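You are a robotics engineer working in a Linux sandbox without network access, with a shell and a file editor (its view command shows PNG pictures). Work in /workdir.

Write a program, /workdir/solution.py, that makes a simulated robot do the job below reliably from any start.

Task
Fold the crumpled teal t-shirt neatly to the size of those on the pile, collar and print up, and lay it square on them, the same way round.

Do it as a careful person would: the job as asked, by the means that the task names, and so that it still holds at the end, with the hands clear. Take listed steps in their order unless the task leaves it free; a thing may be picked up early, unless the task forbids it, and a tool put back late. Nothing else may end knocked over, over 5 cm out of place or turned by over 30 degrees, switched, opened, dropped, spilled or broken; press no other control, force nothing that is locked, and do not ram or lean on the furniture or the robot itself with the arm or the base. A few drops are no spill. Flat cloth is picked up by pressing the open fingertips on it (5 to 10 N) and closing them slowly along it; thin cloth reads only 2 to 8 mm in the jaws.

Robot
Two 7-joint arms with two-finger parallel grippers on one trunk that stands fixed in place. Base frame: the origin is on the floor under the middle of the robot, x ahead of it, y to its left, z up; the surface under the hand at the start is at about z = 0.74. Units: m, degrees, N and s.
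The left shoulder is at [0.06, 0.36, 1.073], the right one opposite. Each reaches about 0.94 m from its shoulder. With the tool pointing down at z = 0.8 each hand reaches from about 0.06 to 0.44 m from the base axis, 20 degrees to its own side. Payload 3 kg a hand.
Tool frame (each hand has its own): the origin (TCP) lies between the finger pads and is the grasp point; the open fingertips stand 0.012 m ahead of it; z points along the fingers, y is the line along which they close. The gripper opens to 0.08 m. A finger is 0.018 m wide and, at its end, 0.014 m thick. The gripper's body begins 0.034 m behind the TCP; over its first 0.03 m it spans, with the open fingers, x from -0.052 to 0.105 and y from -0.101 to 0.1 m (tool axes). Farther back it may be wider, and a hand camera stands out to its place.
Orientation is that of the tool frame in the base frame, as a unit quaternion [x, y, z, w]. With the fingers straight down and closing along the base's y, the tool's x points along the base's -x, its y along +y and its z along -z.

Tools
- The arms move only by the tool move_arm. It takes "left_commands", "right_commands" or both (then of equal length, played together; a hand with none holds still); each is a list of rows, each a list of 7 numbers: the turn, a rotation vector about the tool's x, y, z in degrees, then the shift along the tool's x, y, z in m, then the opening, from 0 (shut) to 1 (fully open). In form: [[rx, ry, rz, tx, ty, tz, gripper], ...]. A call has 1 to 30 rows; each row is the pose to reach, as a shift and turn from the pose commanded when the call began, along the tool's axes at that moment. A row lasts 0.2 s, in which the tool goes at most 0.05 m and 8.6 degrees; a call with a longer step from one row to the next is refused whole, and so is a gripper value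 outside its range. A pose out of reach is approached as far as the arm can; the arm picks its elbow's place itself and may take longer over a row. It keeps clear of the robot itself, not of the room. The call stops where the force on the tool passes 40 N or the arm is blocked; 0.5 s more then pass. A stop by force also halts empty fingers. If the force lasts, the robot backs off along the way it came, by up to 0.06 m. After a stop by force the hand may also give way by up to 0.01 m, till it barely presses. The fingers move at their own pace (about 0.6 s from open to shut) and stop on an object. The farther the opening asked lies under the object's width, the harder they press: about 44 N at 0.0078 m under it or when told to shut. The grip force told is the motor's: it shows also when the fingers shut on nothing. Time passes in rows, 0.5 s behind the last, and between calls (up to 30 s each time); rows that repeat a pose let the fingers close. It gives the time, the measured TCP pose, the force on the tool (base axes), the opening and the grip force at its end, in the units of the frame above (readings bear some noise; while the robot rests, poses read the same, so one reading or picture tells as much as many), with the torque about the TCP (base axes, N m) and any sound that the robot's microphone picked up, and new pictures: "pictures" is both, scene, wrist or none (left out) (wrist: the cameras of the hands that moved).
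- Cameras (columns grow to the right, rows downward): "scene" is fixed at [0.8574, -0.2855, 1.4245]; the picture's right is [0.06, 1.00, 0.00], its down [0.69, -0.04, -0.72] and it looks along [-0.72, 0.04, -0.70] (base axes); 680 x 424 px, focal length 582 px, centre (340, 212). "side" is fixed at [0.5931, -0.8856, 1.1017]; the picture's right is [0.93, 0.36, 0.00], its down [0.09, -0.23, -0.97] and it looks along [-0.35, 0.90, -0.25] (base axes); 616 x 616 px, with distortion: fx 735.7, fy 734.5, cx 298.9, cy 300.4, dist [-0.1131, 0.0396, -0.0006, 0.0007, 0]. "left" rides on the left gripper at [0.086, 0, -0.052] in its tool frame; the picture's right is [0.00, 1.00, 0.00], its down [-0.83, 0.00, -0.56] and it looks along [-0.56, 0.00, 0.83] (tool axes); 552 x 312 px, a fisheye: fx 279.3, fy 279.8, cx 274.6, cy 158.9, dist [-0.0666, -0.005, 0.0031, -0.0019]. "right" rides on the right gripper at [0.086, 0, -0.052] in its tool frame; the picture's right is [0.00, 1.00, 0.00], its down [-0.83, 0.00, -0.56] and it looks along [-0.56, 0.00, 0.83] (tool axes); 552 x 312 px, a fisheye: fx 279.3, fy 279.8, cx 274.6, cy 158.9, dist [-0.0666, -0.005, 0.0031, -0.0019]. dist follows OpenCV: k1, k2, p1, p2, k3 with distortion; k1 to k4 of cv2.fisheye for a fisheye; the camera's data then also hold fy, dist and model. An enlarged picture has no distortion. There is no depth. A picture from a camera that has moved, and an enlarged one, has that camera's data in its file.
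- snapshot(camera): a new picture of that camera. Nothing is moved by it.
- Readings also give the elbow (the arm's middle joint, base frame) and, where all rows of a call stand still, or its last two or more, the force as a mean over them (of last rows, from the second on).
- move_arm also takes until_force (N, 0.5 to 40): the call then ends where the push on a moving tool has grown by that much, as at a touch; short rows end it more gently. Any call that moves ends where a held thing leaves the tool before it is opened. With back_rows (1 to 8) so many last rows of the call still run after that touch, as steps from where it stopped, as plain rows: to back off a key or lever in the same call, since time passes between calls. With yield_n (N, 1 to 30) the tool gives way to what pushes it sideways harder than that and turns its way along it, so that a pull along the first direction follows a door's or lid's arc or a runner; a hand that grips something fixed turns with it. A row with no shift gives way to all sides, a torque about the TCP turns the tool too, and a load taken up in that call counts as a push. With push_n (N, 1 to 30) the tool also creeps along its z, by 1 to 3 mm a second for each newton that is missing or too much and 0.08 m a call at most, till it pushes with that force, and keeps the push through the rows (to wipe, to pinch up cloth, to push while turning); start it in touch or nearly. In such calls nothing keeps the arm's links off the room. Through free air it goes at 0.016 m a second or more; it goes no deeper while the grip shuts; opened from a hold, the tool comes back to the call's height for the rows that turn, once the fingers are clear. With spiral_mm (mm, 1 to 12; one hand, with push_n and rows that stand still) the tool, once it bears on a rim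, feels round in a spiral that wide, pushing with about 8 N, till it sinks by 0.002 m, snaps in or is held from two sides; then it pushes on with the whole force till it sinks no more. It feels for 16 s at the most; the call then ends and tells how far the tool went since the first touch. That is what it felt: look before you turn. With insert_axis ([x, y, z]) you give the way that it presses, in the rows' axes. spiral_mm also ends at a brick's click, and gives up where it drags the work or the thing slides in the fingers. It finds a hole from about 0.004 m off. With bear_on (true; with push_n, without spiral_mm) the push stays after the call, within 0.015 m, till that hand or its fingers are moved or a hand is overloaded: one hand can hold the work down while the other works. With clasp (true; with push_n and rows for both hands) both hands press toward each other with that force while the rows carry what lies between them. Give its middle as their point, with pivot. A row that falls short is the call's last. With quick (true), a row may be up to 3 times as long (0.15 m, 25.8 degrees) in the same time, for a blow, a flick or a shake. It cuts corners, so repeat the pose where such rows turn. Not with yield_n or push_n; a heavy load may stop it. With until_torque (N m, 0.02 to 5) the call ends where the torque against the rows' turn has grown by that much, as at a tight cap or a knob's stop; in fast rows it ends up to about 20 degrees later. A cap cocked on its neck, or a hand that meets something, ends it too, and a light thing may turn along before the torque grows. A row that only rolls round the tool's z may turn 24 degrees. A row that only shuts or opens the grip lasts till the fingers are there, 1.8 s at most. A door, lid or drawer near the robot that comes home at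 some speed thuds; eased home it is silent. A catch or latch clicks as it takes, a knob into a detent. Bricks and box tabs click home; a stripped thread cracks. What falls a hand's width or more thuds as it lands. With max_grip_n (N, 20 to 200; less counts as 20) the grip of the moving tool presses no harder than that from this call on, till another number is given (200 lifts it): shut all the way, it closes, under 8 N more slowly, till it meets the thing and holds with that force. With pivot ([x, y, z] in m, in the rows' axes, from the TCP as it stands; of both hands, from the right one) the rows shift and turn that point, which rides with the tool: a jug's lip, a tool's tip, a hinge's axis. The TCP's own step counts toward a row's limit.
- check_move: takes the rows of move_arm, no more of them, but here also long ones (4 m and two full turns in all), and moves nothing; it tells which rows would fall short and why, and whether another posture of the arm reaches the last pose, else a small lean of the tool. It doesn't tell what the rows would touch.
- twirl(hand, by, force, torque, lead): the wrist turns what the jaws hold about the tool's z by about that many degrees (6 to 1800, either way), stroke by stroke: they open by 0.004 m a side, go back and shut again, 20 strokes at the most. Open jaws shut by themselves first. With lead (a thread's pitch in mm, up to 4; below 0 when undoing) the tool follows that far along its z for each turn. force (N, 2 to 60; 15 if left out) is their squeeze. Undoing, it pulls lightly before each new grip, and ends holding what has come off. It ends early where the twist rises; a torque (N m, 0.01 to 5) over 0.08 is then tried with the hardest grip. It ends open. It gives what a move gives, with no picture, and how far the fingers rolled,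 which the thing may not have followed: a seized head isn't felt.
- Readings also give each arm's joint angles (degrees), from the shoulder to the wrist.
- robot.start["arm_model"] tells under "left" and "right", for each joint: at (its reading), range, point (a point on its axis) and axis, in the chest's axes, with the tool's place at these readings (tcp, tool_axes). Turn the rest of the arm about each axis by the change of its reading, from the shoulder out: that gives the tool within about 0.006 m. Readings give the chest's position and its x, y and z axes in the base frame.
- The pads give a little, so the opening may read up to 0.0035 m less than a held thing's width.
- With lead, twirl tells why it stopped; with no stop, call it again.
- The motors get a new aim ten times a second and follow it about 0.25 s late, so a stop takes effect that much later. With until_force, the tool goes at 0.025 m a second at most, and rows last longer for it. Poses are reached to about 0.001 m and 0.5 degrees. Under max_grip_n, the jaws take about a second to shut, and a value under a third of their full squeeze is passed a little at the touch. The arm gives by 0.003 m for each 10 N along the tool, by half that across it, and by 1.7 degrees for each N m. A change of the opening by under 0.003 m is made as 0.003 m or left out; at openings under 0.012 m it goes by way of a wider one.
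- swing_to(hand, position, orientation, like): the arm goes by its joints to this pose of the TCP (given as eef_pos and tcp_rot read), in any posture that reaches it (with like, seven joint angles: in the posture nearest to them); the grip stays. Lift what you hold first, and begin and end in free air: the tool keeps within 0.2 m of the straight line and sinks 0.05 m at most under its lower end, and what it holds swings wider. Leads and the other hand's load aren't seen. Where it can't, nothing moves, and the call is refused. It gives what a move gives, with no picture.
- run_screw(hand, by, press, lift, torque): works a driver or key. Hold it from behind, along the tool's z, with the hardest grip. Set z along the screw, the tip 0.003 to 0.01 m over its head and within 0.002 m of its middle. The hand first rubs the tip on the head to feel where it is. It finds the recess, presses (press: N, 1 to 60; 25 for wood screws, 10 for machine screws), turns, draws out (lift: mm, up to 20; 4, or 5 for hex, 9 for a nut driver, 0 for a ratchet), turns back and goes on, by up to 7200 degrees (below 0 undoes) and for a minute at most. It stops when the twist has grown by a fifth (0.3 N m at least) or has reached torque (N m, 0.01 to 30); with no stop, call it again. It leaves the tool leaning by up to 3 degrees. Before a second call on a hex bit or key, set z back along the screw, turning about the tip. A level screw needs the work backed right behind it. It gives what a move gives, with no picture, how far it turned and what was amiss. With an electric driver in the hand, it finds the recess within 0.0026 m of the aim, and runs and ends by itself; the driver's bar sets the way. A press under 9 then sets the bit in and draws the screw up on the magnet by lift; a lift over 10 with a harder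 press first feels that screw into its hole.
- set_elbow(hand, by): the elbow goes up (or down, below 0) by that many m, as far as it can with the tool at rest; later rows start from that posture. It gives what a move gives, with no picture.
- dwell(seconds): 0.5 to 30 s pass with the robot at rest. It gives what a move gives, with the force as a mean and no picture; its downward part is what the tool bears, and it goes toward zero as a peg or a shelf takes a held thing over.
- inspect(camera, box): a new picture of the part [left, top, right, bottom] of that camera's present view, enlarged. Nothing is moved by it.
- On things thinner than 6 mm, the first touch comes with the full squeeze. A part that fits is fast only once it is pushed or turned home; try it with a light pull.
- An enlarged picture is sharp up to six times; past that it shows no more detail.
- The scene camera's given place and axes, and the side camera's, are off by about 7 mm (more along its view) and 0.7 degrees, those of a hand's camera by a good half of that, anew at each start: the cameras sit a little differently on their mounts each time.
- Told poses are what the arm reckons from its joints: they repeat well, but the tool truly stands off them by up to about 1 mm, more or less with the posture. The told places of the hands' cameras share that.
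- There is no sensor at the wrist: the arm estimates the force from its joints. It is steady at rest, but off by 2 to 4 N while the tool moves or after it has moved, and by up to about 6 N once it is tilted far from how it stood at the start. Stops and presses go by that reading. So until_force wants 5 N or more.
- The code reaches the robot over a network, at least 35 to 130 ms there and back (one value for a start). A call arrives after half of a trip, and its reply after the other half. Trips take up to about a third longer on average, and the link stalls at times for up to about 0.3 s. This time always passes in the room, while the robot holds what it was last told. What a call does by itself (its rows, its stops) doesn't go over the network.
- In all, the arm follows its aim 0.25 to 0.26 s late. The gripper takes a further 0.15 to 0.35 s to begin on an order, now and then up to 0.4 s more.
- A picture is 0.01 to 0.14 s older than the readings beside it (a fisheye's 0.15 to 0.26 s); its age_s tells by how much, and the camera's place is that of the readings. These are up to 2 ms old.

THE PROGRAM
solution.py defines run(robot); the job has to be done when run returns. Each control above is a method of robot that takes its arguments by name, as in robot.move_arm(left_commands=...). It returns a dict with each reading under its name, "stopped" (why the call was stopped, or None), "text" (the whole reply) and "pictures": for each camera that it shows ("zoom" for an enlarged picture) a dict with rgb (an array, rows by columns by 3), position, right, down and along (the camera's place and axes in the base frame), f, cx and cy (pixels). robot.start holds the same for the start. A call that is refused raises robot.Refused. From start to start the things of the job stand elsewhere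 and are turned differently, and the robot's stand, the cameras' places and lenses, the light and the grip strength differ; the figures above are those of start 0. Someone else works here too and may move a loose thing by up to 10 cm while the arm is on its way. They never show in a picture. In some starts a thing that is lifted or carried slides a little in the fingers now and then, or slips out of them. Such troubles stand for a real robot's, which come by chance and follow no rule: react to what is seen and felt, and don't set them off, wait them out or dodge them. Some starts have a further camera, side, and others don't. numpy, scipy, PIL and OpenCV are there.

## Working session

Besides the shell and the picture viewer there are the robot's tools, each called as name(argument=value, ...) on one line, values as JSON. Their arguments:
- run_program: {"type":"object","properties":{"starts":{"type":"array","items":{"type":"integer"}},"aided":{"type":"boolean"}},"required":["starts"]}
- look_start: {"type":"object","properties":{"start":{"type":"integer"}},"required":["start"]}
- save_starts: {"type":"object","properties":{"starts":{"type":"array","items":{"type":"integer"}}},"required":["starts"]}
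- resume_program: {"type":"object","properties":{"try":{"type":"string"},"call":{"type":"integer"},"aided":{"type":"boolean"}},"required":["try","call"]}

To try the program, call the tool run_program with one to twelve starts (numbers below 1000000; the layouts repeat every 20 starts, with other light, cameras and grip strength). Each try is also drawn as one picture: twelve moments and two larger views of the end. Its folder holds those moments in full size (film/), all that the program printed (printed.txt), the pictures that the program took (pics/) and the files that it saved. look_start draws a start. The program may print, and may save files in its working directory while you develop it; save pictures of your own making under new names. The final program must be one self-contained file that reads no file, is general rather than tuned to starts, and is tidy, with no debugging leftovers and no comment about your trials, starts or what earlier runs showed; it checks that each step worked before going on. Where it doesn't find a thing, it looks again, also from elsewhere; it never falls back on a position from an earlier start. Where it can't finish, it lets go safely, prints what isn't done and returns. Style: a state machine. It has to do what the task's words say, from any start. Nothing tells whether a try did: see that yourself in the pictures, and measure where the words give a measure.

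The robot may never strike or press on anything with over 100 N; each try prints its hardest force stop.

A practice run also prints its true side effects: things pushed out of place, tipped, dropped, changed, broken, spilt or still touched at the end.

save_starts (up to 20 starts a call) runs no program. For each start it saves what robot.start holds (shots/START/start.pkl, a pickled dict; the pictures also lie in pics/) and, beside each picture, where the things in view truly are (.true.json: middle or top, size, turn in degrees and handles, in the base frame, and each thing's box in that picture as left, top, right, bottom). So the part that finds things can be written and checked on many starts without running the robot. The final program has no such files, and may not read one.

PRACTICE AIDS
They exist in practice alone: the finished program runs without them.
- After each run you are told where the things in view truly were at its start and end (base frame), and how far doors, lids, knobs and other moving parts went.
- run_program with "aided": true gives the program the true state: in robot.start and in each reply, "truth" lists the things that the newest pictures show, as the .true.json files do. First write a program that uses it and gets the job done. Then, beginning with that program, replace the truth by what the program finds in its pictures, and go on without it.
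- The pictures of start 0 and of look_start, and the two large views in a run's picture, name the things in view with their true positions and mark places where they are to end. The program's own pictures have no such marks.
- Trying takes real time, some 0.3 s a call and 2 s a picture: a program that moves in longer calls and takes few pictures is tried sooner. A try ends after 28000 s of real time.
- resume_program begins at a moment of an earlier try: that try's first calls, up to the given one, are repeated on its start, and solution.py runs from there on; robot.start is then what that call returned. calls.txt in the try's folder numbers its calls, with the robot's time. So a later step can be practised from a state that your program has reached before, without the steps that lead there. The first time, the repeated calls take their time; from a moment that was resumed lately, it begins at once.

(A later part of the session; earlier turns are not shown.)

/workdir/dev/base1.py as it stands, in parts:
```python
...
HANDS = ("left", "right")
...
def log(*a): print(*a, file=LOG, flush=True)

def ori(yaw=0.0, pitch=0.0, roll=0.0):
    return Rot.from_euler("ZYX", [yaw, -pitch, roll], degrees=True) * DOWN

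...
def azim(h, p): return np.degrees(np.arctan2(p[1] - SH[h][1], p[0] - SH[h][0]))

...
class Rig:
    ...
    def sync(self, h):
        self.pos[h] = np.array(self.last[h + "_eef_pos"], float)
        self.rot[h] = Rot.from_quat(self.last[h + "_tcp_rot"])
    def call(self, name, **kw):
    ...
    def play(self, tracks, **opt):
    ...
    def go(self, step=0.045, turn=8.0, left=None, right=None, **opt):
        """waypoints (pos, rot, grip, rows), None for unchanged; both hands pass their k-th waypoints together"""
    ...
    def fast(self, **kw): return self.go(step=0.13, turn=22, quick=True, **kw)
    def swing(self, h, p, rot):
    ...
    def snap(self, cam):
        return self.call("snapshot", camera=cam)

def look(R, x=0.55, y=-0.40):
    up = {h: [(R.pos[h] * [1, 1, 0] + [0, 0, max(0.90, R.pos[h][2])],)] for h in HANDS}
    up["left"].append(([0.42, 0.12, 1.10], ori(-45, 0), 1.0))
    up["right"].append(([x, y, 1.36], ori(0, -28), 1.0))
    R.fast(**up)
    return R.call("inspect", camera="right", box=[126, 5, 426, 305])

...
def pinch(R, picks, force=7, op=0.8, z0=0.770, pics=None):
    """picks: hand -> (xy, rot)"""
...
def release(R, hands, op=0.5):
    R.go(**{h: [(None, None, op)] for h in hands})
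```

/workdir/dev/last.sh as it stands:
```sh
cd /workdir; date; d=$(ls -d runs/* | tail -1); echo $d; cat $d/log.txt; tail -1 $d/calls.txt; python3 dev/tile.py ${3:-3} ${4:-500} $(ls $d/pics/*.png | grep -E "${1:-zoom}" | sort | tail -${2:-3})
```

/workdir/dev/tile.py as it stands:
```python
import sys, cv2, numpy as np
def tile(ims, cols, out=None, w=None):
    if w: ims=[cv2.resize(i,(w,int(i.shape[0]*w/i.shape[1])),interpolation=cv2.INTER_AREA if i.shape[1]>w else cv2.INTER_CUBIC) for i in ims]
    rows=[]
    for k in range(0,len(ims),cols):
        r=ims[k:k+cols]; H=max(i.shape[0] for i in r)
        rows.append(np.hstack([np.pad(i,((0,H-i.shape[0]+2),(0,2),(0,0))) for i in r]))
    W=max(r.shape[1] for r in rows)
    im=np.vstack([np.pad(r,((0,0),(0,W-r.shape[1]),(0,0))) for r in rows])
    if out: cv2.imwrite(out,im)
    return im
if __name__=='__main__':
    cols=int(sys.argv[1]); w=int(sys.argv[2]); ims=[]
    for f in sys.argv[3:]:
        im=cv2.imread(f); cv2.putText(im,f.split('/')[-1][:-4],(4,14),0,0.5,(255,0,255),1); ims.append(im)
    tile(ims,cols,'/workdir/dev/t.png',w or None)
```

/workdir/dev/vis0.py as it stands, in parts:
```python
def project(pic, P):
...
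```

```bash
bash /workdir/dev/last.sh 'zoom|side|left|right' 11 4 450
```

```text
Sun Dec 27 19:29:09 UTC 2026
runs/009_start0
[1] swing_to 4s t=136.9  r:[0.444, -0.311, 0.92] F[0, -1, -1] w79.9
   joints [6.9, -11.9, 0.4, 158.0, 0.1, 33.6, -37.8]
[2] move_arm 1s t=138.5  l:[0.443, -0.035, 0.799] F[1, -2, -1] w51.8 r:[0.443, -0.311, 0.8] F[-1, -1, 1] w52.2
[3] move_arm 2s t=140.5  l:[0.443, -0.035, 0.77] F[1, -1, 1] w51.8 r:[0.444, -0.311, 0.77] F[-1, -2, 0] w52.2
[4] move_arm 2s t=141.5  l:[0.443, -0.035, 0.757] F[2, -3, 0] w51.8 r:[0.444, -0.311, 0.758] F[-1, -1, 0] w52.2
[5] move_arm 2s t=142.2  l:[0.443, -0.035, 0.755] F[1, -2, 5] w51.8 r:[0.444, -0.311, 0.756] F[-1, -2, 0] w52.2
[6] move_arm 2s t=143.0  l:[0.443, -0.035, 0.755] F[0, -1, 5] w51.8 r:[0.444, -0.311, 0.754] F[-2, -2, 6] w52.2
[7] move_arm 2s t=143.8  l:[0.444, -0.035, 0.755] F[0, -1, 9] w51.8 r:[0.444, -0.311, 0.754] F[-2, -2, 6] w52.2
[8] snapshot 1s t=143.8 
     [[0.429, -0.327, 0.742], [0.429, -0.017, 0.744], [0.727, 0.068, 0.752], [0.724, -0.408, 0.754]] [0.641, -0.174, 0.746] 0.74 0.769
[9] snapshot 1s t=143.8 
     [[0.429, -0.327, 0.742], [0.429, -0.017, 0.744], [0.727, 0.068, 0.752], [0.724, -0.408, 0.754]] [0.641, -0.174, 0.746] 0.74 0.769
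[10] move_arm 18s t=149.5  l:[0.444, -0.036, 0.755] F[1, -6, 6] w2.6 r:[0.444, -0.31, 0.754] F[-1, 0, 5] w4.4
     [[0.426, -0.326, 0.753], [0.434, -0.028, 0.756], [0.707, 0.07, 0.752], [0.708, -0.407, 0.754]] [0.631, -0.173, 0.746] 0.67 0.768
[11] move_arm 11s t=152.7  l:[0.68, -0.034, 1.19] F[0, -1, 0] w2.6 r:[0.681, -0.312, 1.19] F[-2, 0, 0] w4.4
     [[0.664, -0.327, 1.189], [0.671, -0.025, 1.187], [0.675, -0.026, 0.851], [0.682, -0.339, 0.861]] [0.734, -0.178, 0.794] 0.2 1.199
[12] snapshot 1s t=152.7 
     [[0.664, -0.327, 1.188], [0.671, -0.025, 1.187], [0.673, -0.02, 0.851], [0.681, -0.339, 0.86]] [0.741, -0.177, 0.795] 0.21 1.199
[13] move_arm 14s t=156.4  l:[0.3, -0.032, 0.764] F[2, -4, 2] w2.6 r:[0.299, -0.312, 0.766] F[0, 0, 0] w4.4
     [[0.282, -0.327, 0.774], [0.291, -0.023, 0.766], [0.574, -0.007, 0.741], [0.589, -0.358, 0.741]] [0.683, -0.175, 0.742] 0.85 0.776
[14] move_arm 4s t=157.6  l:[0.3, -0.032, 0.764] F[0, -1, 1] w40.3 r:[0.299, -0.312, 0.766] F[0, -3, -1] w39.6
[15] move_arm 3s t=160.6  l:[0.42, 0.12, 1.1] F[2, -1, 0] w79.5 r:[0.521, -0.198, 1.36] F[0, -2, -2] w79.5
[16] inspect 1s t=160.6 
     [[0.273, -0.329, 0.753], [0.274, -0.029, 0.753], [0.574, -0.007, 0.741], [0.589, -0.358, 0.741]] [0.683, -0.175, 0.742] 0.86 0.772
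[17] inspect 1s t=160.6 
     [[0.273, -0.329, 0.753], [0.274, -0.029, 0.753], [0.574, -0.007, 0.741], [0.589, -0.358, 0.741]] [0.683, -0.175, 0.742] 0.86 0.772
73 160.7 s inspect
```

View /workdir/dev/t.png

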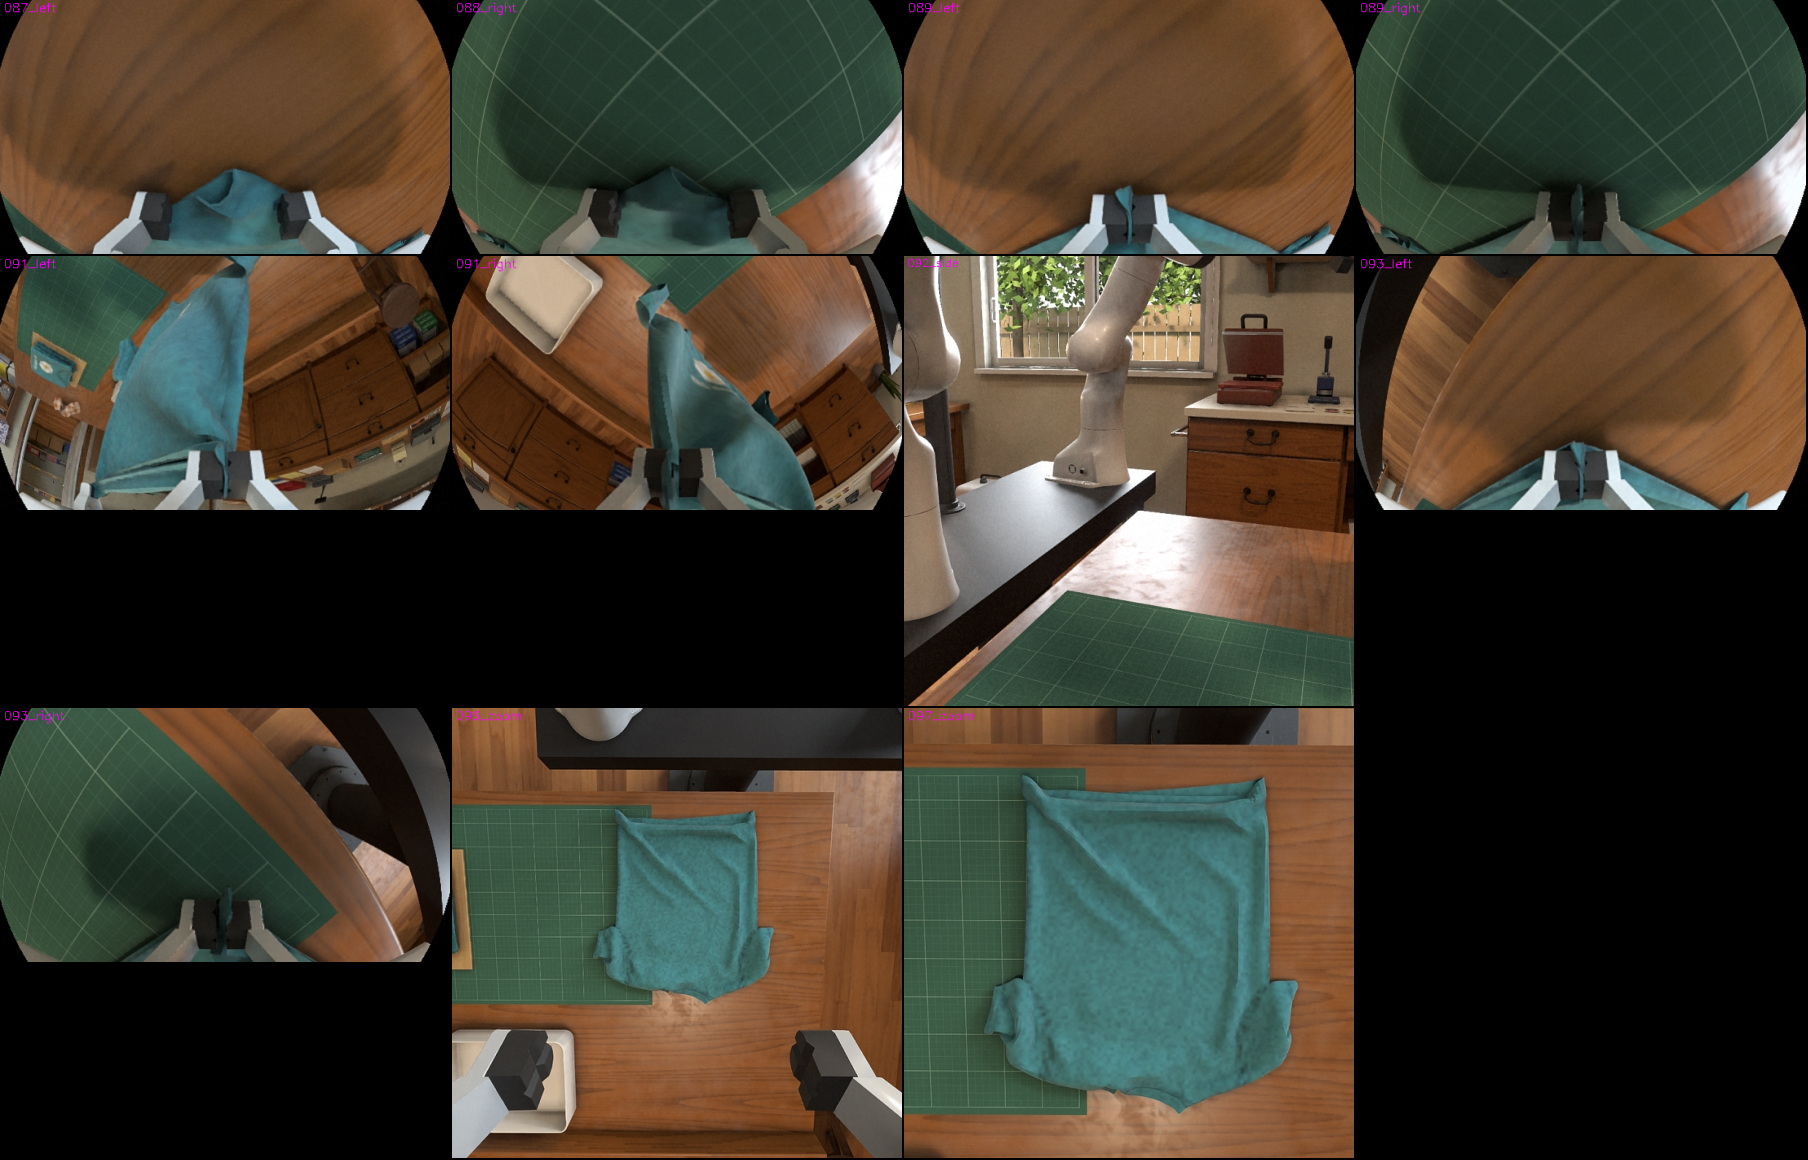

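```bash
cd /workdir; cat > dev/ov.py <<'E'
import sys, json, numpy as np, cv2
sys.path.insert(0,'/workdir/dev')
from tile import tile
TABLE=0.74
exec(open('/workdir/dev/vis0.py').read())
def load(f):
    p={k:(np.array(v) if isinstance(v,list) else v) for k,v in json.load(open(f[:-4]+'.json')).items()}
    p['rgb']=cv2.imread(f)[:,:,::-1].copy(); return p
def view(f,x0=0.22,x1=0.82,y0=-0.5,y1=0.15,px=0.001,z=0.745,grid=True):
    p=load(f)
    gx,gy=np.meshgrid(np.arange(x0,x1,px),np.arange(y0,y1,px),indexing='ij')
    uv=project(p,np.stack([gx,gy,np.full_like(gx,z)],-1)).astype(np.float32)
    im=cv2.remap(p['rgb'],uv[...,0],uv[...,1],cv2.INTER_CUBIC)[:,:,::-1].copy()
    if grid:
        for x in np.arange(np.ceil(x0*20),x1*20)/20:
            r=int(round((x-x0)/px)); cv2.putText(im,f'{x:.2f}',(0,r+4),0,0.35,(255,255,255),1)
            for y in np.arange(np.ceil(y0*20),y1*20)/20:
                c=int(round((y-y0)/px)); cv2.drawMarker(im,(c,r),(0,255,255),0,3,1)
        for y in np.arange(np.ceil(y0*20),y1*20)/20:
            cv2.putText(im,f'{y:.2f}',(int((y-y0)/px)-16,10),0,0.35,(255,255,255),1)
    return im
if __name__=='__main__':
    b=[float(v) for v in sys.argv[1].split(',')]
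    tile([view(f,*b) for f in sys.argv[2:]],3,'/workdir/dev/t.png')
E
python3 dev/ov.py 0.22,0.82,-0.47,0.12 runs/008_start0/pics/076_zoom.png runs/009_start0/pics/097_zoom.png
```

```text
(no output)
```

View /workdir/dev/t.png

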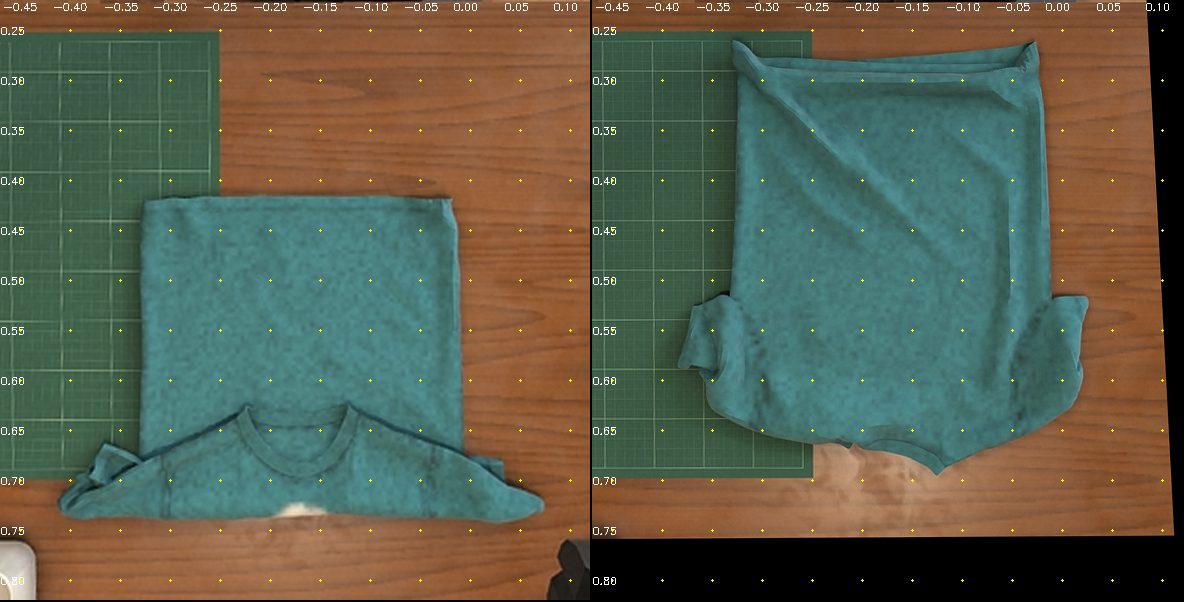

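```bash
cd /workdir; cat > dev/e3.py <<'E'
def run(robot):
    R = Rig(robot)
    a, b = np.array([0.660, -0.040]), np.array([0.650, -0.305])
    R.swing("right", [*b, 0.92], ori(100))
    if not pinch(R, {"left": (a, ori(-105, 0)), "right": (b, ori(100))}, op=0.5, pics="wrist"): return
    R.go(left=[([*a, 0.80],), ([0.34, -0.040, 1.17], ori(-100, 0))], right=[([*b, 0.80],), ([0.34, -0.305, 1.17], ori(100, 0))], pictures="both")
    R.snap("side")
    R.go(left=[([0.30, -0.04, 1.12],), ([0.67, -0.04, 0.79]), ([0.70, -0.04, 0.760],)][:1] + [([0.67, -0.04, 0.79],), ([0.70, -0.04, 0.760],)], right=[([0.30, -0.305, 1.12],), ([0.67, -0.305, 0.79],), ([0.70, -0.305, 0.760],)], pictures="both")
    release(R, HANDS)
    look(R, 0.52, -0.2)
    R.call("inspect", camera="right", box=[176, 30, 376, 230])
E
cat dev/base1.py dev/e3.py > solution.py
```

```text
(no output)
```

resume_program(try="runs/009_start0", call=73, aided=true)

```text
start 0: the program ran to its end; ended at 185 s after 17 calls; force stops 0; side effects: none; picture: runs/010_start0/film.png
truly, at the start (base frame, m): teal t-shirt middle [0.447, -0.359, 0.772], its own corners (two of the hem, then the upper outer ends) [[0.526, -0.354, 0.741], [0.454, -0.363, 0.741], [0.398, -0.261, 0.741], [0.502, -0.436, 0.741]], the middle of its top edge [0.363, -0.337, 0.745], 20% lying open; washing tub middle [0.595, -0.02, 0.775], turned 17.0 degrees
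truly, at the end (base frame, m): teal t-shirt middle [0.553, -0.177, 0.745], its own corners (two of the hem, then the upper outer ends) [[0.329, -0.341, 0.75], [0.336, -0.022, 0.742], [0.63, 0.044, 0.741], [0.645, -0.372, 0.741]], the middle of its top edge [0.744, -0.17, 0.743], 92% lying open
```

```bash
bash /workdir/dev/last.sh 'zoom|side|left|right' 11 4 400 | grep -v '^\[[2-9]\]'
```

```text
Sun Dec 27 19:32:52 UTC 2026
runs/010_start0
[1] swing_to 2s t=164.3  r:[0.65, -0.305, 0.92] F[0, -1, -1] w79.5
   joints [-13.1, 19.6, 19.0, 117.4, -9.0, 44.3, -88.6]
     [[0.273, -0.329, 0.753], [0.274, -0.029, 0.753], [0.574, -0.007, 0.741], [0.589, -0.358, 0.741]] [0.683, -0.175, 0.742] 0.87 0.771
     [[0.273, -0.329, 0.753], [0.274, -0.029, 0.753], [0.574, -0.007, 0.741], [0.589, -0.358, 0.741]] [0.683, -0.175, 0.742] 0.87 0.771
[10] move_arm 5s t=171.9  l:[0.661, -0.041, 0.755] F[0, -1, 6] w2.6 r:[0.65, -0.304, 0.755] F[-1, -3, 6] w3.0
     [[0.281, -0.334, 0.751], [0.287, -0.021, 0.753], [0.589, -0.008, 0.741], [0.602, -0.361, 0.741]] [0.691, -0.17, 0.744] 0.87 0.77
[11] move_arm 21s t=175.9  l:[0.34, -0.04, 1.17] F[3, -1, 1] w2.6 r:[0.341, -0.305, 1.17] F[-1, -1, -2] w3.0
     [[0.298, -0.318, 0.784], [0.332, -0.022, 0.786], [0.357, 0.015, 1.067], [0.38, -0.367, 1.093]] [0.373, -0.169, 1.154] 0.16 1.179
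[12] snapshot 1s t=175.9 
     [[0.302, -0.318, 0.784], [0.333, -0.021, 0.787], [0.354, 0.014, 1.066], [0.381, -0.368, 1.094]] [0.373, -0.169, 1.154] 0.16 1.179
[13] move_arm 23s t=180.3  l:[0.699, -0.041, 0.76] F[1, -3, 2] w2.6 r:[0.7, -0.306, 0.761] F[-1, -1, 0] w3.0
     [[0.329, -0.341, 0.751], [0.336, -0.022, 0.742], [0.632, 0.043, 0.741], [0.645, -0.372, 0.741]] [0.733, -0.169, 0.746] 0.89 0.77
[14] move_arm 6s t=182.5  l:[0.699, -0.041, 0.76] F[1, -3, 2] w39.6 r:[0.7, -0.305, 0.76] F[0, -1, 0] w40.0
[15] move_arm 3s t=184.8  l:[0.42, 0.12, 1.1] F[1, -2, 2] w79.5 r:[0.52, -0.2, 1.36] F[0, -2, -2] w79.9
[16] inspect 1s t=184.8 
     [[0.329, -0.341, 0.75], [0.336, -0.022, 0.742], [0.63, 0.044, 0.741], [0.645, -0.372, 0.741]] [0.744, -0.17, 0.743] 0.92 0.762
[17] inspect 1s t=184.8 
     [[0.329, -0.341, 0.75], [0.336, -0.022, 0.742], [0.63, 0.044, 0.741], [0.645, -0.372, 0.741]] [0.744, -0.17, 0.743] 0.92 0.762
90 185.0 s inspect
```

View /workdir/dev/t.png

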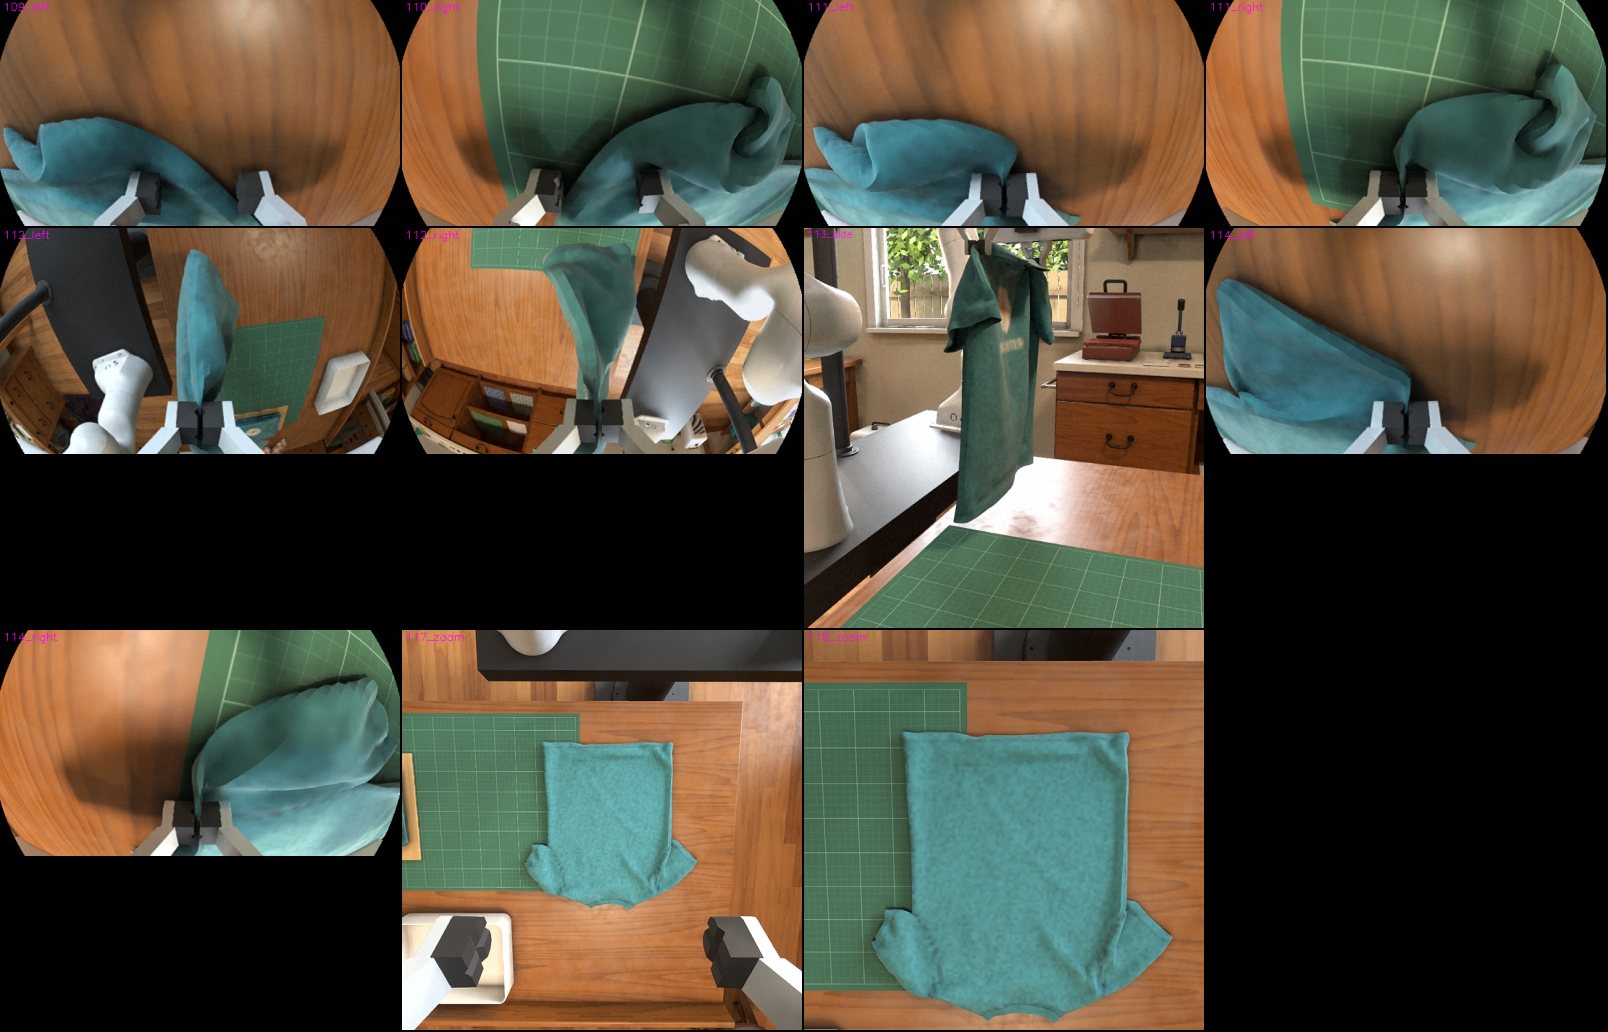

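```bash
cd /workdir; python3 dev/ov.py 0.28,0.78,-0.44,0.10 runs/010_start0/pics/118_zoom.png; cat > dev/e3.py <<'E'
def swing2(R, h, p, rot, out):
    x = rot.apply([0, 1, 0]); az = azim(h, p)
    rel = np.degrees(np.arctan2(-x[0], x[1])) - az
    j7 = rel if h == "left" else -rel
    j7 = (j7 + 225) % 360 - 225
    like = [(-az if h == "left" else az) - out, 25, out * 1.2, 115, -out * 0.7, 55, j7 + out * 0.6]
    r = R.call("swing_to", hand=h, position=list(map(float, p)), orientation=rot.as_quat().tolist(), like=list(map(float, like)))
    log("   joints", r[h + "_joint angles"], r[h + "_elbow"]); R.sync(h)

def arcs(R, grips, line, n=12, hf=0.75, zend=0.768, extra=0.0):
    """grips: hand -> xy; line: (point, normal)"""
    tr = {}
    for h, p in grips.items():
        d = (p - line[0]) @ line[1]
        t = []
        for k in range(1, n + 1):
            a = np.pi * k / n
            q = p - line[1] * (d + extra / 2) * (1 - np.cos(a))
            t.append((np.array([*q, 0.755 + (zend - 0.755) * k / n + hf * abs(d) * np.sin(a)]), R.rot[h], 0.0))
        tr[h] = t
    return tr

def run(robot):
    R = Rig(robot)
    a, b = np.array([0.610, 0.022]), np.array([0.352, -0.030])
    swing2(R, "left", [*a, 0.92], ori(-170), 30)
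    swing2(R, "right", [*b, 0.92], ori(0), 0)
    if not pinch(R, {"left": (a, ori(-180, 0)), "right": (b, ori(0))}, op=0.45): return
    R.play(arcs(R, {"left": a, "right": b}, (np.array([0.5, -0.082]), np.array([0, 1.0]))), pictures="both")
    release(R, HANDS, 0.35)
    look(R, 0.52, -0.2)
    a, b = np.array([0.352, -0.332]), np.array([0.625, -0.357])
    swing2(R, "right", [*b, 0.92], ori(170), 45)
    swing2(R, "left", [*a, 0.92], ori(0), 0)
    if not pinch(R, {"left": (a, ori(0, 0)), "right": (b, ori(180))}, op=0.45): return
    R.play(arcs(R, {"left": a, "right": b}, (np.array([0.5, -0.272]), np.array([0, -1.0]))), pictures="both")
    release(R, HANDS, 0.35)
    look(R, 0.52, -0.2)
E
sed -i 's/return R.call("inspect", camera="right", box=\[126, 5, 426, 305\])/return R.call("inspect", camera="right", box=[156, 10, 396, 250])/' dev/base1.py
cat dev/base1.py dev/e3.py > solution.py
```

```text
(no output)
```

View /workdir/dev/t.png

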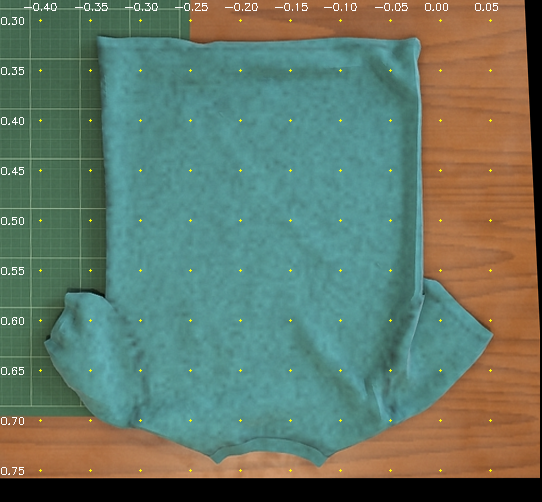

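resume_program(try="runs/010_start0", call=90, aided=true)

```text
start 0: the program ran to its end; ended at 232 s after 26 calls; force stops 0; side effects: none; picture: runs/011_start0/film.png
truly, at the start (base frame, m): teal t-shirt middle [0.447, -0.359, 0.772], its own corners (two of the hem, then the upper outer ends) [[0.526, -0.354, 0.741], [0.454, -0.363, 0.741], [0.398, -0.261, 0.741], [0.502, -0.436, 0.741]], the middle of its top edge [0.363, -0.337, 0.745], 20% lying open; washing tub middle [0.595, -0.02, 0.775], turned 17.0 degrees
truly, at the end (base frame, m): teal t-shirt middle [0.546, -0.18, 0.748], its own corners (two of the hem, then the upper outer ends) [[0.32, -0.196, 0.761], [0.332, -0.15, 0.763], [0.617, -0.179, 0.749], [0.651, -0.205, 0.756]], the middle of its top edge [0.742, -0.177, 0.743], 50% lying open
```

```bash
bash /workdir/dev/last.sh 'zoom|scene' 4 2 552 | cut -c1-220
```

```text
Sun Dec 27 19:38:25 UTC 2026
runs/011_start0
[1] swing_to 2s t=188.3  l:[0.61, 0.022, 0.92] F[2, -1, 0] w79.5
   joints [7.1, 29.5, 27.2, 104.4, -17.1, 50.2, -127.8] [0.2731, 0.295, 1.312]
[2] swing_to 2s t=192.3  r:[0.352, -0.03, 0.92] F[0, -1, -2] w79.9
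   joints [46.8, -3.4, 1.7, 148.3, 0.1, 34.9, 48.4] [0.102, -0.312, 1.3931]
[3] move_arm 1s t=193.8  l:[0.609, 0.022, 0.8] F[1, -2, 0] w36.3 r:[0.351, -0.03, 0.8] F[0, -1, 0] w35.9
[4] move_arm 2s t=195.0  l:[0.61, 0.022, 0.77] F[0, -2, 0] w36.3 r:[0.351, -0.03, 0.77] F[-1, -2, 0] w35.9
[5] move_arm 5s t=196.0  l:[0.61, 0.022, 0.757] F[1, -3, 3] w36.3 r:[0.351, -0.03, 0.757] F[-2, -1, 1] w35.9
[6] move_arm 4s t=196.8  l:[0.61, 0.023, 0.756] F[1, -2, 2] w36.3 r:[0.351, -0.03, 0.756] F[-1, -1, 2] w35.9
[7] move_arm 4s t=197.5  l:[0.609, 0.022, 0.755] F[1, -2, 4] w36.3 r:[0.351, -0.03, 0.755] F[-1, -2, 5] w35.9
[8] move_arm 4s t=198.3  l:[0.61, 0.022, 0.755] F[0, -2, 5] w36.3 r:[0.351, -0.03, 0.755] F[-1, -2, 7] w35.9
[9] move_arm 9s t=200.1  l:[0.61, 0.022, 0.755] F[0, -2, 6] w3.0 r:[0.352, -0.03, 0.756] F[0, -2, 9] w2.6
[10] move_arm 22s t=203.2  l:[0.61, -0.185, 0.768] F[1, -3, 0] w3.0 r:[0.351, -0.134, 0.769] F[-1, -2, -1] w2.6
     [[0.319, -0.326, 0.75], [0.336, -0.133, 0.757], [0.633, -0.17, 0.752], [0.641, -0.371, 0.741]] [0.745, -0.171, 0.742] 0.71 0.774
[11] move_arm 6s t=204.4  l:[0.61, -0.185, 0.768] F[1, -3, 0] w27.8 r:[0.351, -0.135, 0.769] F[-1, -2, -1] w27.4
[12] move_arm 8s t=207.9  l:[0.556, -0.098, 0.957] F[2, -2, 1] w42.9 r:[0.396, -0.152, 1.022] F[0, 0, -1] w42.5
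   ! right hand out of reach, approached as far as the arm can: row 4 (row 4: the arm would meet the other arm; short by 0.01 m and 1.0 degrees)
   off left 0.294 [-12.4, 70.8, 85.1, 90.7, -70.7, 85.1, -64.5]
   off right 0.363 [33.9, -19.4, -3.5, 145.8, 2.9, 60.1, 29.0]
[13] inspect 1s t=207.9 
     [[0.319, -0.326, 0.75], [0.336, -0.138, 0.763], [0.624, -0.17, 0.752], [0.641, -0.371, 0.741]] [0.745, -0.171, 0.742] 0.72 0.774
[14] swing_to 3s t=213.0  r:[0.625, -0.357, 0.92] F[-1, -2, -1] w42.5
   joints [-51.8, 24.0, 53.5, 122.6, -27.2, 45.7, -151.1] [0.2191, -0.4551, 1.3421]
[15] swing_to 3s t=216.9  l:[0.352, -0.332, 0.92] F[1, -1, 2] w42.9
   joints [67.4, 45.9, -0.4, 71.9, 0.3, 62.0, 67.0] [0.1701, 0.098, 1.2341]
[16] move_arm 1s t=218.7  l:[0.352, -0.332, 0.8] F[1, -3, 0] w35.9 r:[0.624, -0.356, 0.799] F[-1, 0, 0] w35.5
[17] move_arm 2s t=219.9  l:[0.351, -0.332, 0.771] F[1, -1, 1] w35.9 r:[0.625, -0.357, 0.77] F[-1, 0, 0] w35.5
[18] move_arm 4s t=220.9  l:[0.352, -0.332, 0.757] F[1, -1, 2] w35.9 r:[0.624, -0.356, 0.756] F[0, -3, 0] w35.5
[19] move_arm 3s t=221.7  l:[0.352, -0.332, 0.756] F[1, -3, 2] w35.9 r:[0.625, -0.357, 0.755] F[0, -1, 2] w35.5
[20] move_arm 4s t=222.4  l:[0.352, -0.332, 0.755] F[2, -3, 3] w35.9 r:[0.625, -0.356, 0.755] F[-1, -2, 6] w35.5
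[21] move_arm 4s t=223.3  l:[0.352, -0.332, 0.754] F[1, -3, 7] w35.9 r:[0.625, -0.356, 0.755] F[-1, -2, 5] w35.5
[22] move_arm 10s t=225.1  l:[0.352, -0.332, 0.755] F[2, -3, 9] w1.9 r:[0.625, -0.357, 0.755] F[0, -2, 7] w4.1
[23] move_arm 16s t=228.0  l:[0.352, -0.212, 0.769] F[2, -3, 2] w1.9 r:[0.625, -0.187, 0.768] F[0, -3, -1] w4.1
     [[0.321, -0.219, 0.765], [0.332, -0.15, 0.762], [0.618, -0.177, 0.747], [0.651, -0.2, 0.752]] [0.742, -0.177, 0.743] 0.49 0.776
[24] move_arm 5s t=229.2  l:[0.352, -0.212, 0.768] F[2, -3, 3] w27.8 r:[0.625, -0.187, 0.768] F[0, -3, -2] w28.1
[25] move_arm 7s t=232.3  l:[0.42, 0.12, 1.101] F[1, -2, 0] w79.9 r:[0.522, -0.199, 1.36] F[0, -2, -1] w79.9
[26] inspect 1s t=232.3 
     [[0.32, -0.196, 0.761], [0.332, -0.15, 0.763], [0.617, -0.179, 0.749], [0.651, -0.205, 0.756]] [0.742, -0.177, 0.743] 0.5 0.782
116 232.4 s inspect
```

View /workdir/dev/t.png

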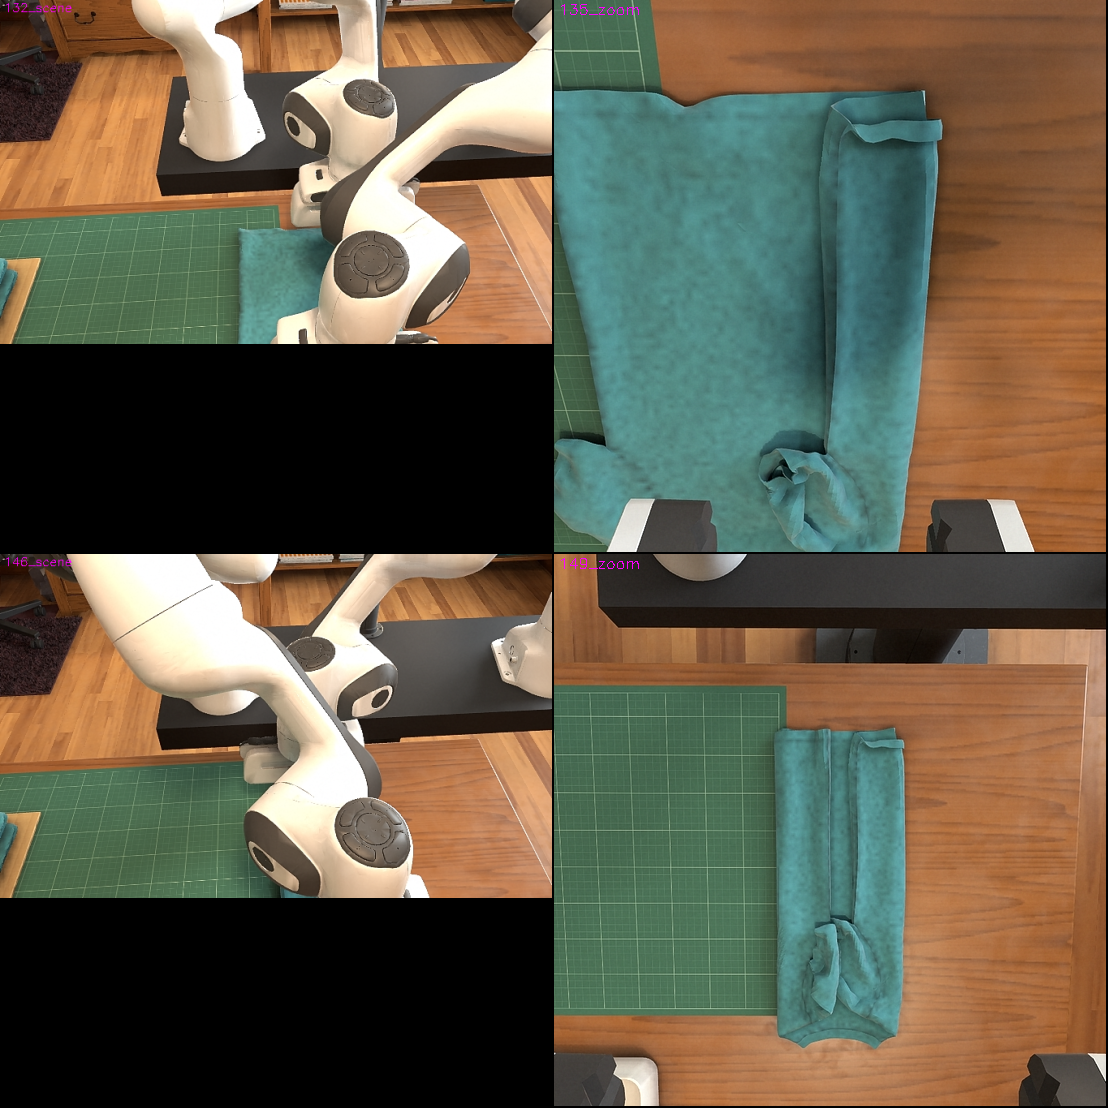

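```bash
cd /workdir; python3 dev/ov.py 0.28,0.78,-0.33,-0.03,0.0006 runs/011_start0/pics/149_zoom.png; ls runs/011_start0/film
```

```text
00_161s.png
01_170s.png
02_170s.png
03_180s.png
04_192s.png
05_192s.png
06_203s.png
07_203s.png
08_217s.png
09_228s.png
10_228s.png
11_232s.png
```

View /workdir/dev/t.png

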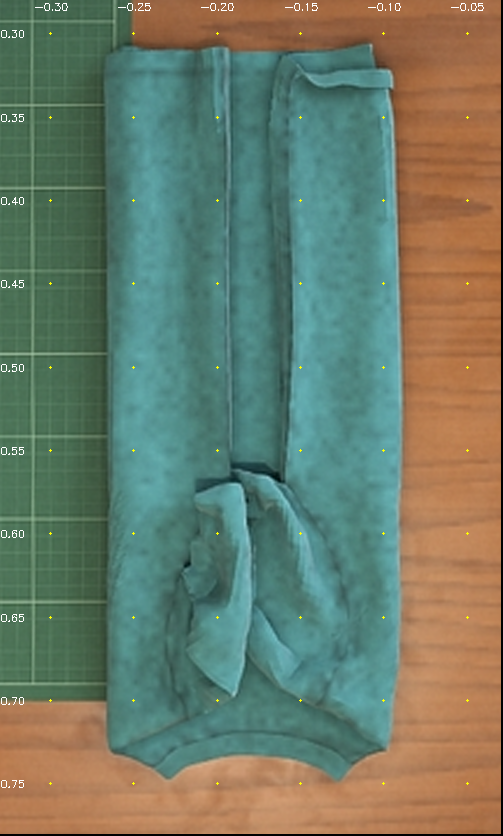

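```bash
cd /workdir; python3 - <<'E'
s=open('dev/e3.py').read()
open('dev/base1.py','a').write("\n"+s[:s.index('def run(')])
E
cat > dev/e3.py <<'E'
def run(robot):
    R = Rig(robot)
    a, b = np.array([0.332, -0.115]), np.array([0.330, -0.243])
    oa, ob = ori(-90, 14), ori(90, 14)
    swing2(R, "left", [a[0], a[1] + 0.04, 0.92], oa, 0)
    swing2(R, "right", [b[0], b[1] - 0.04, 0.92], ob, 0)
    if not pinch(R, {"left": (a, oa), "right": (b, ob)}, op=0.5, pics="wrist"): return
    R.play(arcs(R, {"left": a, "right": b}, (np.array([0.515, 0]), np.array([-1.0, 0])), n=18, hf=0.7, zend=0.778), pictures="both")
    R.snap("side")
    release(R, HANDS, 0.35)
    R.go(left=[(R.pos["left"] + [0, 0.02, 0.08],)], right=[(R.pos["right"] + [0, -0.02, 0.08],)])
    R.fast(left=[([0.42, 0.15, 1.0], ori(-45))])
    look(R, 0.52, -0.2)
    R.snap("side")
    b = np.array([0.525, -0.18])
    swing2(R, "right", [*b, 0.92], ori(90), 0)
    if not pinch(R, {"right": (b, ori(90))}, op=0.8, pics="wrist"): return
    R.go(right=[([0.54, -0.18, 0.85],), ([0.60, -0.20, 1.05],)], left=[(), ([0.45, 0.12, 0.95], ori(-60, 60))], pictures="both")
    R.snap("side")
    R.go(right=[([0.66, -0.78, 1.05], ori(-90)), ([0.66, -0.785, 0.97],)], pictures="wrist")
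    R.go(right=[([0.52, -0.785, 0.90],), ([0.385, -0.785, 0.812],)], step=0.025, pictures="both")
    release(R, ["right"], 0.6)
    look(R, 0.50, -0.72)
E
cat dev/base1.py dev/e3.py > solution.py
```

```text
(no output)
```

resume_program(try="runs/011_start0", call=116, aided=true)

```text
start 0: the program ran to its end; ended at 291 s after 30 calls; force stops 0; side effects: none; picture: runs/012_start0/film.png
truly, at the start (base frame, m): teal t-shirt middle [0.447, -0.359, 0.772], its own corners (two of the hem, then the upper outer ends) [[0.526, -0.354, 0.741], [0.454, -0.363, 0.741], [0.398, -0.261, 0.741], [0.502, -0.436, 0.741]], the middle of its top edge [0.363, -0.337, 0.745], 20% lying open; washing tub middle [0.595, -0.02, 0.775], turned 17.0 degrees
truly, at the end (base frame, m): teal t-shirt middle [0.468, -0.789, 0.803], its own corners (two of the hem, then the upper outer ends) [[0.569, -0.761, 0.799], [0.565, -0.829, 0.798], [0.456, -0.798, 0.797], [0.494, -0.769, 0.814]], the middle of its top edge [0.558, -0.798, 0.801], 24% lying open
```

```bash
bash /workdir/dev/last.sh 'zoom|side|right|left' 16 4 400 | cut -c1-200
```

```text
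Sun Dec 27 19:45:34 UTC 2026
runs/012_start0
[1] swing_to 2s t=244.6  l:[0.332, -0.075, 0.92] F[1, -2, 0] w79.9
   joints [85.6, 5.3, -27.2, 141.5, 24.2, 23.7, -52.5] [0.1051, 0.261, 1.381]
[2] swing_to 3s t=249.9  r:[0.33, -0.283, 0.92] F[0, 0, -1] w79.9
   joints [-25.3, -43.0, 44.8, 173.7, 57.0, 53.7, -119.7] [-0.0718, -0.2341, 1.3444]
[3] move_arm 1s t=251.5  l:[0.332, -0.115, 0.801] F[1, -2, -2] w40.0 r:[0.331, -0.243, 0.8] F[-1, -1, 0] w40.0
[4] move_arm 2s t=252.7  l:[0.331, -0.115, 0.77] F[2, -3, 0] w40.0 r:[0.331, -0.243, 0.77] F[0, 1, 0] w40.0
[5] move_arm 4s t=253.7  l:[0.332, -0.116, 0.758] F[-1, 0, 3] w40.0 r:[0.33, -0.243, 0.758] F[-1, -1, 3] w40.0
[6] move_arm 3s t=254.4  l:[0.332, -0.116, 0.758] F[-1, -1, 6] w40.0 r:[0.331, -0.243, 0.758] F[-1, 0, 5] w40.0
[7] snapshot 1s t=254.4 
     [[0.32, -0.197, 0.762], [0.327, -0.154, 0.763], [0.617, -0.175, 0.751], [0.645, -0.192, 0.759]] [0.742, -0.176, 0.742] 0.5 0.78
[8] snapshot 1s t=254.4 
     [[0.32, -0.197, 0.762], [0.327, -0.154, 0.763], [0.617, -0.175, 0.751], [0.645, -0.192, 0.759]] [0.742, -0.176, 0.742] 0.5 0.78
[9] move_arm 6s t=255.8  l:[0.332, -0.116, 0.758] F[1, -1, 6] w3.0 r:[0.332, -0.243, 0.758] F[-1, 0, 8] w3.7
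     [[0.314, -0.206, 0.775], [0.325, -0.146, 0.778], [0.602, -0.174, 0.751], [0.629, -0.19, 0.759]] [0.727, -0.172, 0.742] 0.49 0.78
[10] move_arm 20s t=260.1  l:[0.698, -0.117, 0.779] F[0, -1, 1] w3.0 r:[0.701, -0.243, 0.779] F[-1, 0, 0] w3.7
     [[0.719, -0.2, 0.794], [0.715, -0.144, 0.792], [0.604, -0.174, 0.75], [0.633, -0.191, 0.755]] [0.727, -0.172, 0.742] 0.24 0.795
[11] snapshot 2s t=260.1 
     [[0.719, -0.2, 0.794], [0.715, -0.144, 0.792], [0.604, -0.174, 0.75], [0.633, -0.191, 0.755]] [0.727, -0.172, 0.742] 0.24 0.796
[12] move_arm 6s t=261.5  l:[0.698, -0.117, 0.779] F[0, -1, 1] w27.8 r:[0.701, -0.243, 0.779] F[-1, 0, 0] w27.8
[13] move_arm 4s t=262.6  l:[0.697, -0.096, 0.859] F[1, -3, 0] w27.8 r:[0.7, -0.263, 0.86] F[0, 0, 0] w27.8
[14] move_arm 1s t=264.3  l:[0.42, 0.151, 1.0] F[1, -2, 1] w27.8
[15] move_arm 1s t=266.6  l:[0.42, 0.12, 1.1] F[1, -1, 0] w79.9 r:[0.519, -0.2, 1.361] F[-1, 0, -3] w79.5
[16] inspect 1s t=266.6 
     [[0.736, -0.187, 0.742], [0.737, -0.15, 0.743], [0.603, -0.174, 0.75], [0.632, -0.19, 0.756]] [0.727, -0.172, 0.742] 0.25 0.787
[17] snapshot 1s t=266.6 
     [[0.736, -0.187, 0.742], [0.737, -0.15, 0.743], [0.603, -0.174, 0.75], [0.632, -0.19, 0.756]] [0.727, -0.172, 0.742] 0.25 0.787
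[18] swing_to 3s t=270.2  r:[0.525, -0.18, 0.92] F[0, -2, 0] w79.5
   joints [18.4, 5.2, 2.7, 137.0, -0.3, 37.9, -68.7] [0.1639, -0.3209, 1.3801]
[19] move_arm 2s t=271.2  r:[0.525, -0.18, 0.8] F[0, -1, 0] w63.6
[20] move_arm 6s t=272.4  r:[0.525, -0.18, 0.77] F[-1, -1, 0] w63.6
[21] move_arm 6s t=273.3  r:[0.527, -0.179, 0.76] F[-2, -3, 7] w63.3
[22] snapshot 1s t=273.3 
     [[0.731, -0.186, 0.744], [0.737, -0.15, 0.743], [0.604, -0.173, 0.747], [0.631, -0.19, 0.756]] [0.727, -0.172, 0.742] 0.25 0.786
[23] move_arm 9s t=275.2  r:[0.526, -0.179, 0.759] F[1, -1, 6] w4.4
     [[0.707, -0.186, 0.747], [0.715, -0.149, 0.745], [0.583, -0.173, 0.749], [0.611, -0.189, 0.757]] [0.707, -0.17, 0.742] 0.24 0.784
[24] move_arm 14s t=278.1  l:[0.451, 0.12, 0.95] F[2, -1, 1] w79.9 r:[0.6, -0.2, 1.05] F[0, -2, -1] w4.4
     [[0.636, -0.227, 0.854], [0.619, -0.175, 0.85], [0.615, -0.192, 0.966], [0.606, -0.213, 0.926]] [0.629, -0.196, 0.853] 0.11 1.056
[25] snapshot 1s t=278.1 
     [[0.633, -0.226, 0.854], [0.617, -0.173, 0.85], [0.615, -0.191, 0.966], [0.605, -0.212, 0.926]] [0.627, -0.195, 0.853] 0.1 1.056
[26] move_arm 23s t=283.8  r:[0.659, -0.786, 0.971] F[0, -1, -1] w4.1
     [[0.625, -0.758, 0.771], [0.635, -0.814, 0.768], [0.646, -0.791, 0.883], [0.657, -0.773, 0.84]] [0.637, -0.783, 0.773] 0.1 0.974
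[27] move_arm 17s t=287.2  r:[0.385, -0.784, 0.813] F[1, -1, 2] w4.1
     [[0.568, -0.762, 0.8], [0.565, -0.829, 0.799], [0.455, -0.797, 0.794], [0.491, -0.77, 0.814]] [0.557, -0.798, 0.802] 0.22 0.847
[28] move_arm 6s t=288.4  r:[0.384, -0.784, 0.812] F[0, -2, 0] w48.1
[29] move_arm 7s t=291.3  l:[0.42, 0.121, 1.1] F[0, -3, 1] w79.9 r:[0.486, -0.726, 1.315] F[1, -1, -2] w79.9
   ! right hand out of reach, approached as far as the arm can: row 6 (row 6: the arm is stretched; short by 0.047 m and 9.0 degrees)
   off right 0.047 [-23.6, 37.9, -30.6, 26.4, -0.5, 137.8, -42.7]
[30] inspect 1s t=291.3 
     [[0.569, -0.761, 0.799], [0.565, -0.829, 0.798], [0.456, -0.798, 0.797], [0.494, -0.769, 0.814]] [0.558, -0.798, 0.801] 0.24 0.843
146 291.4 s inspect
```

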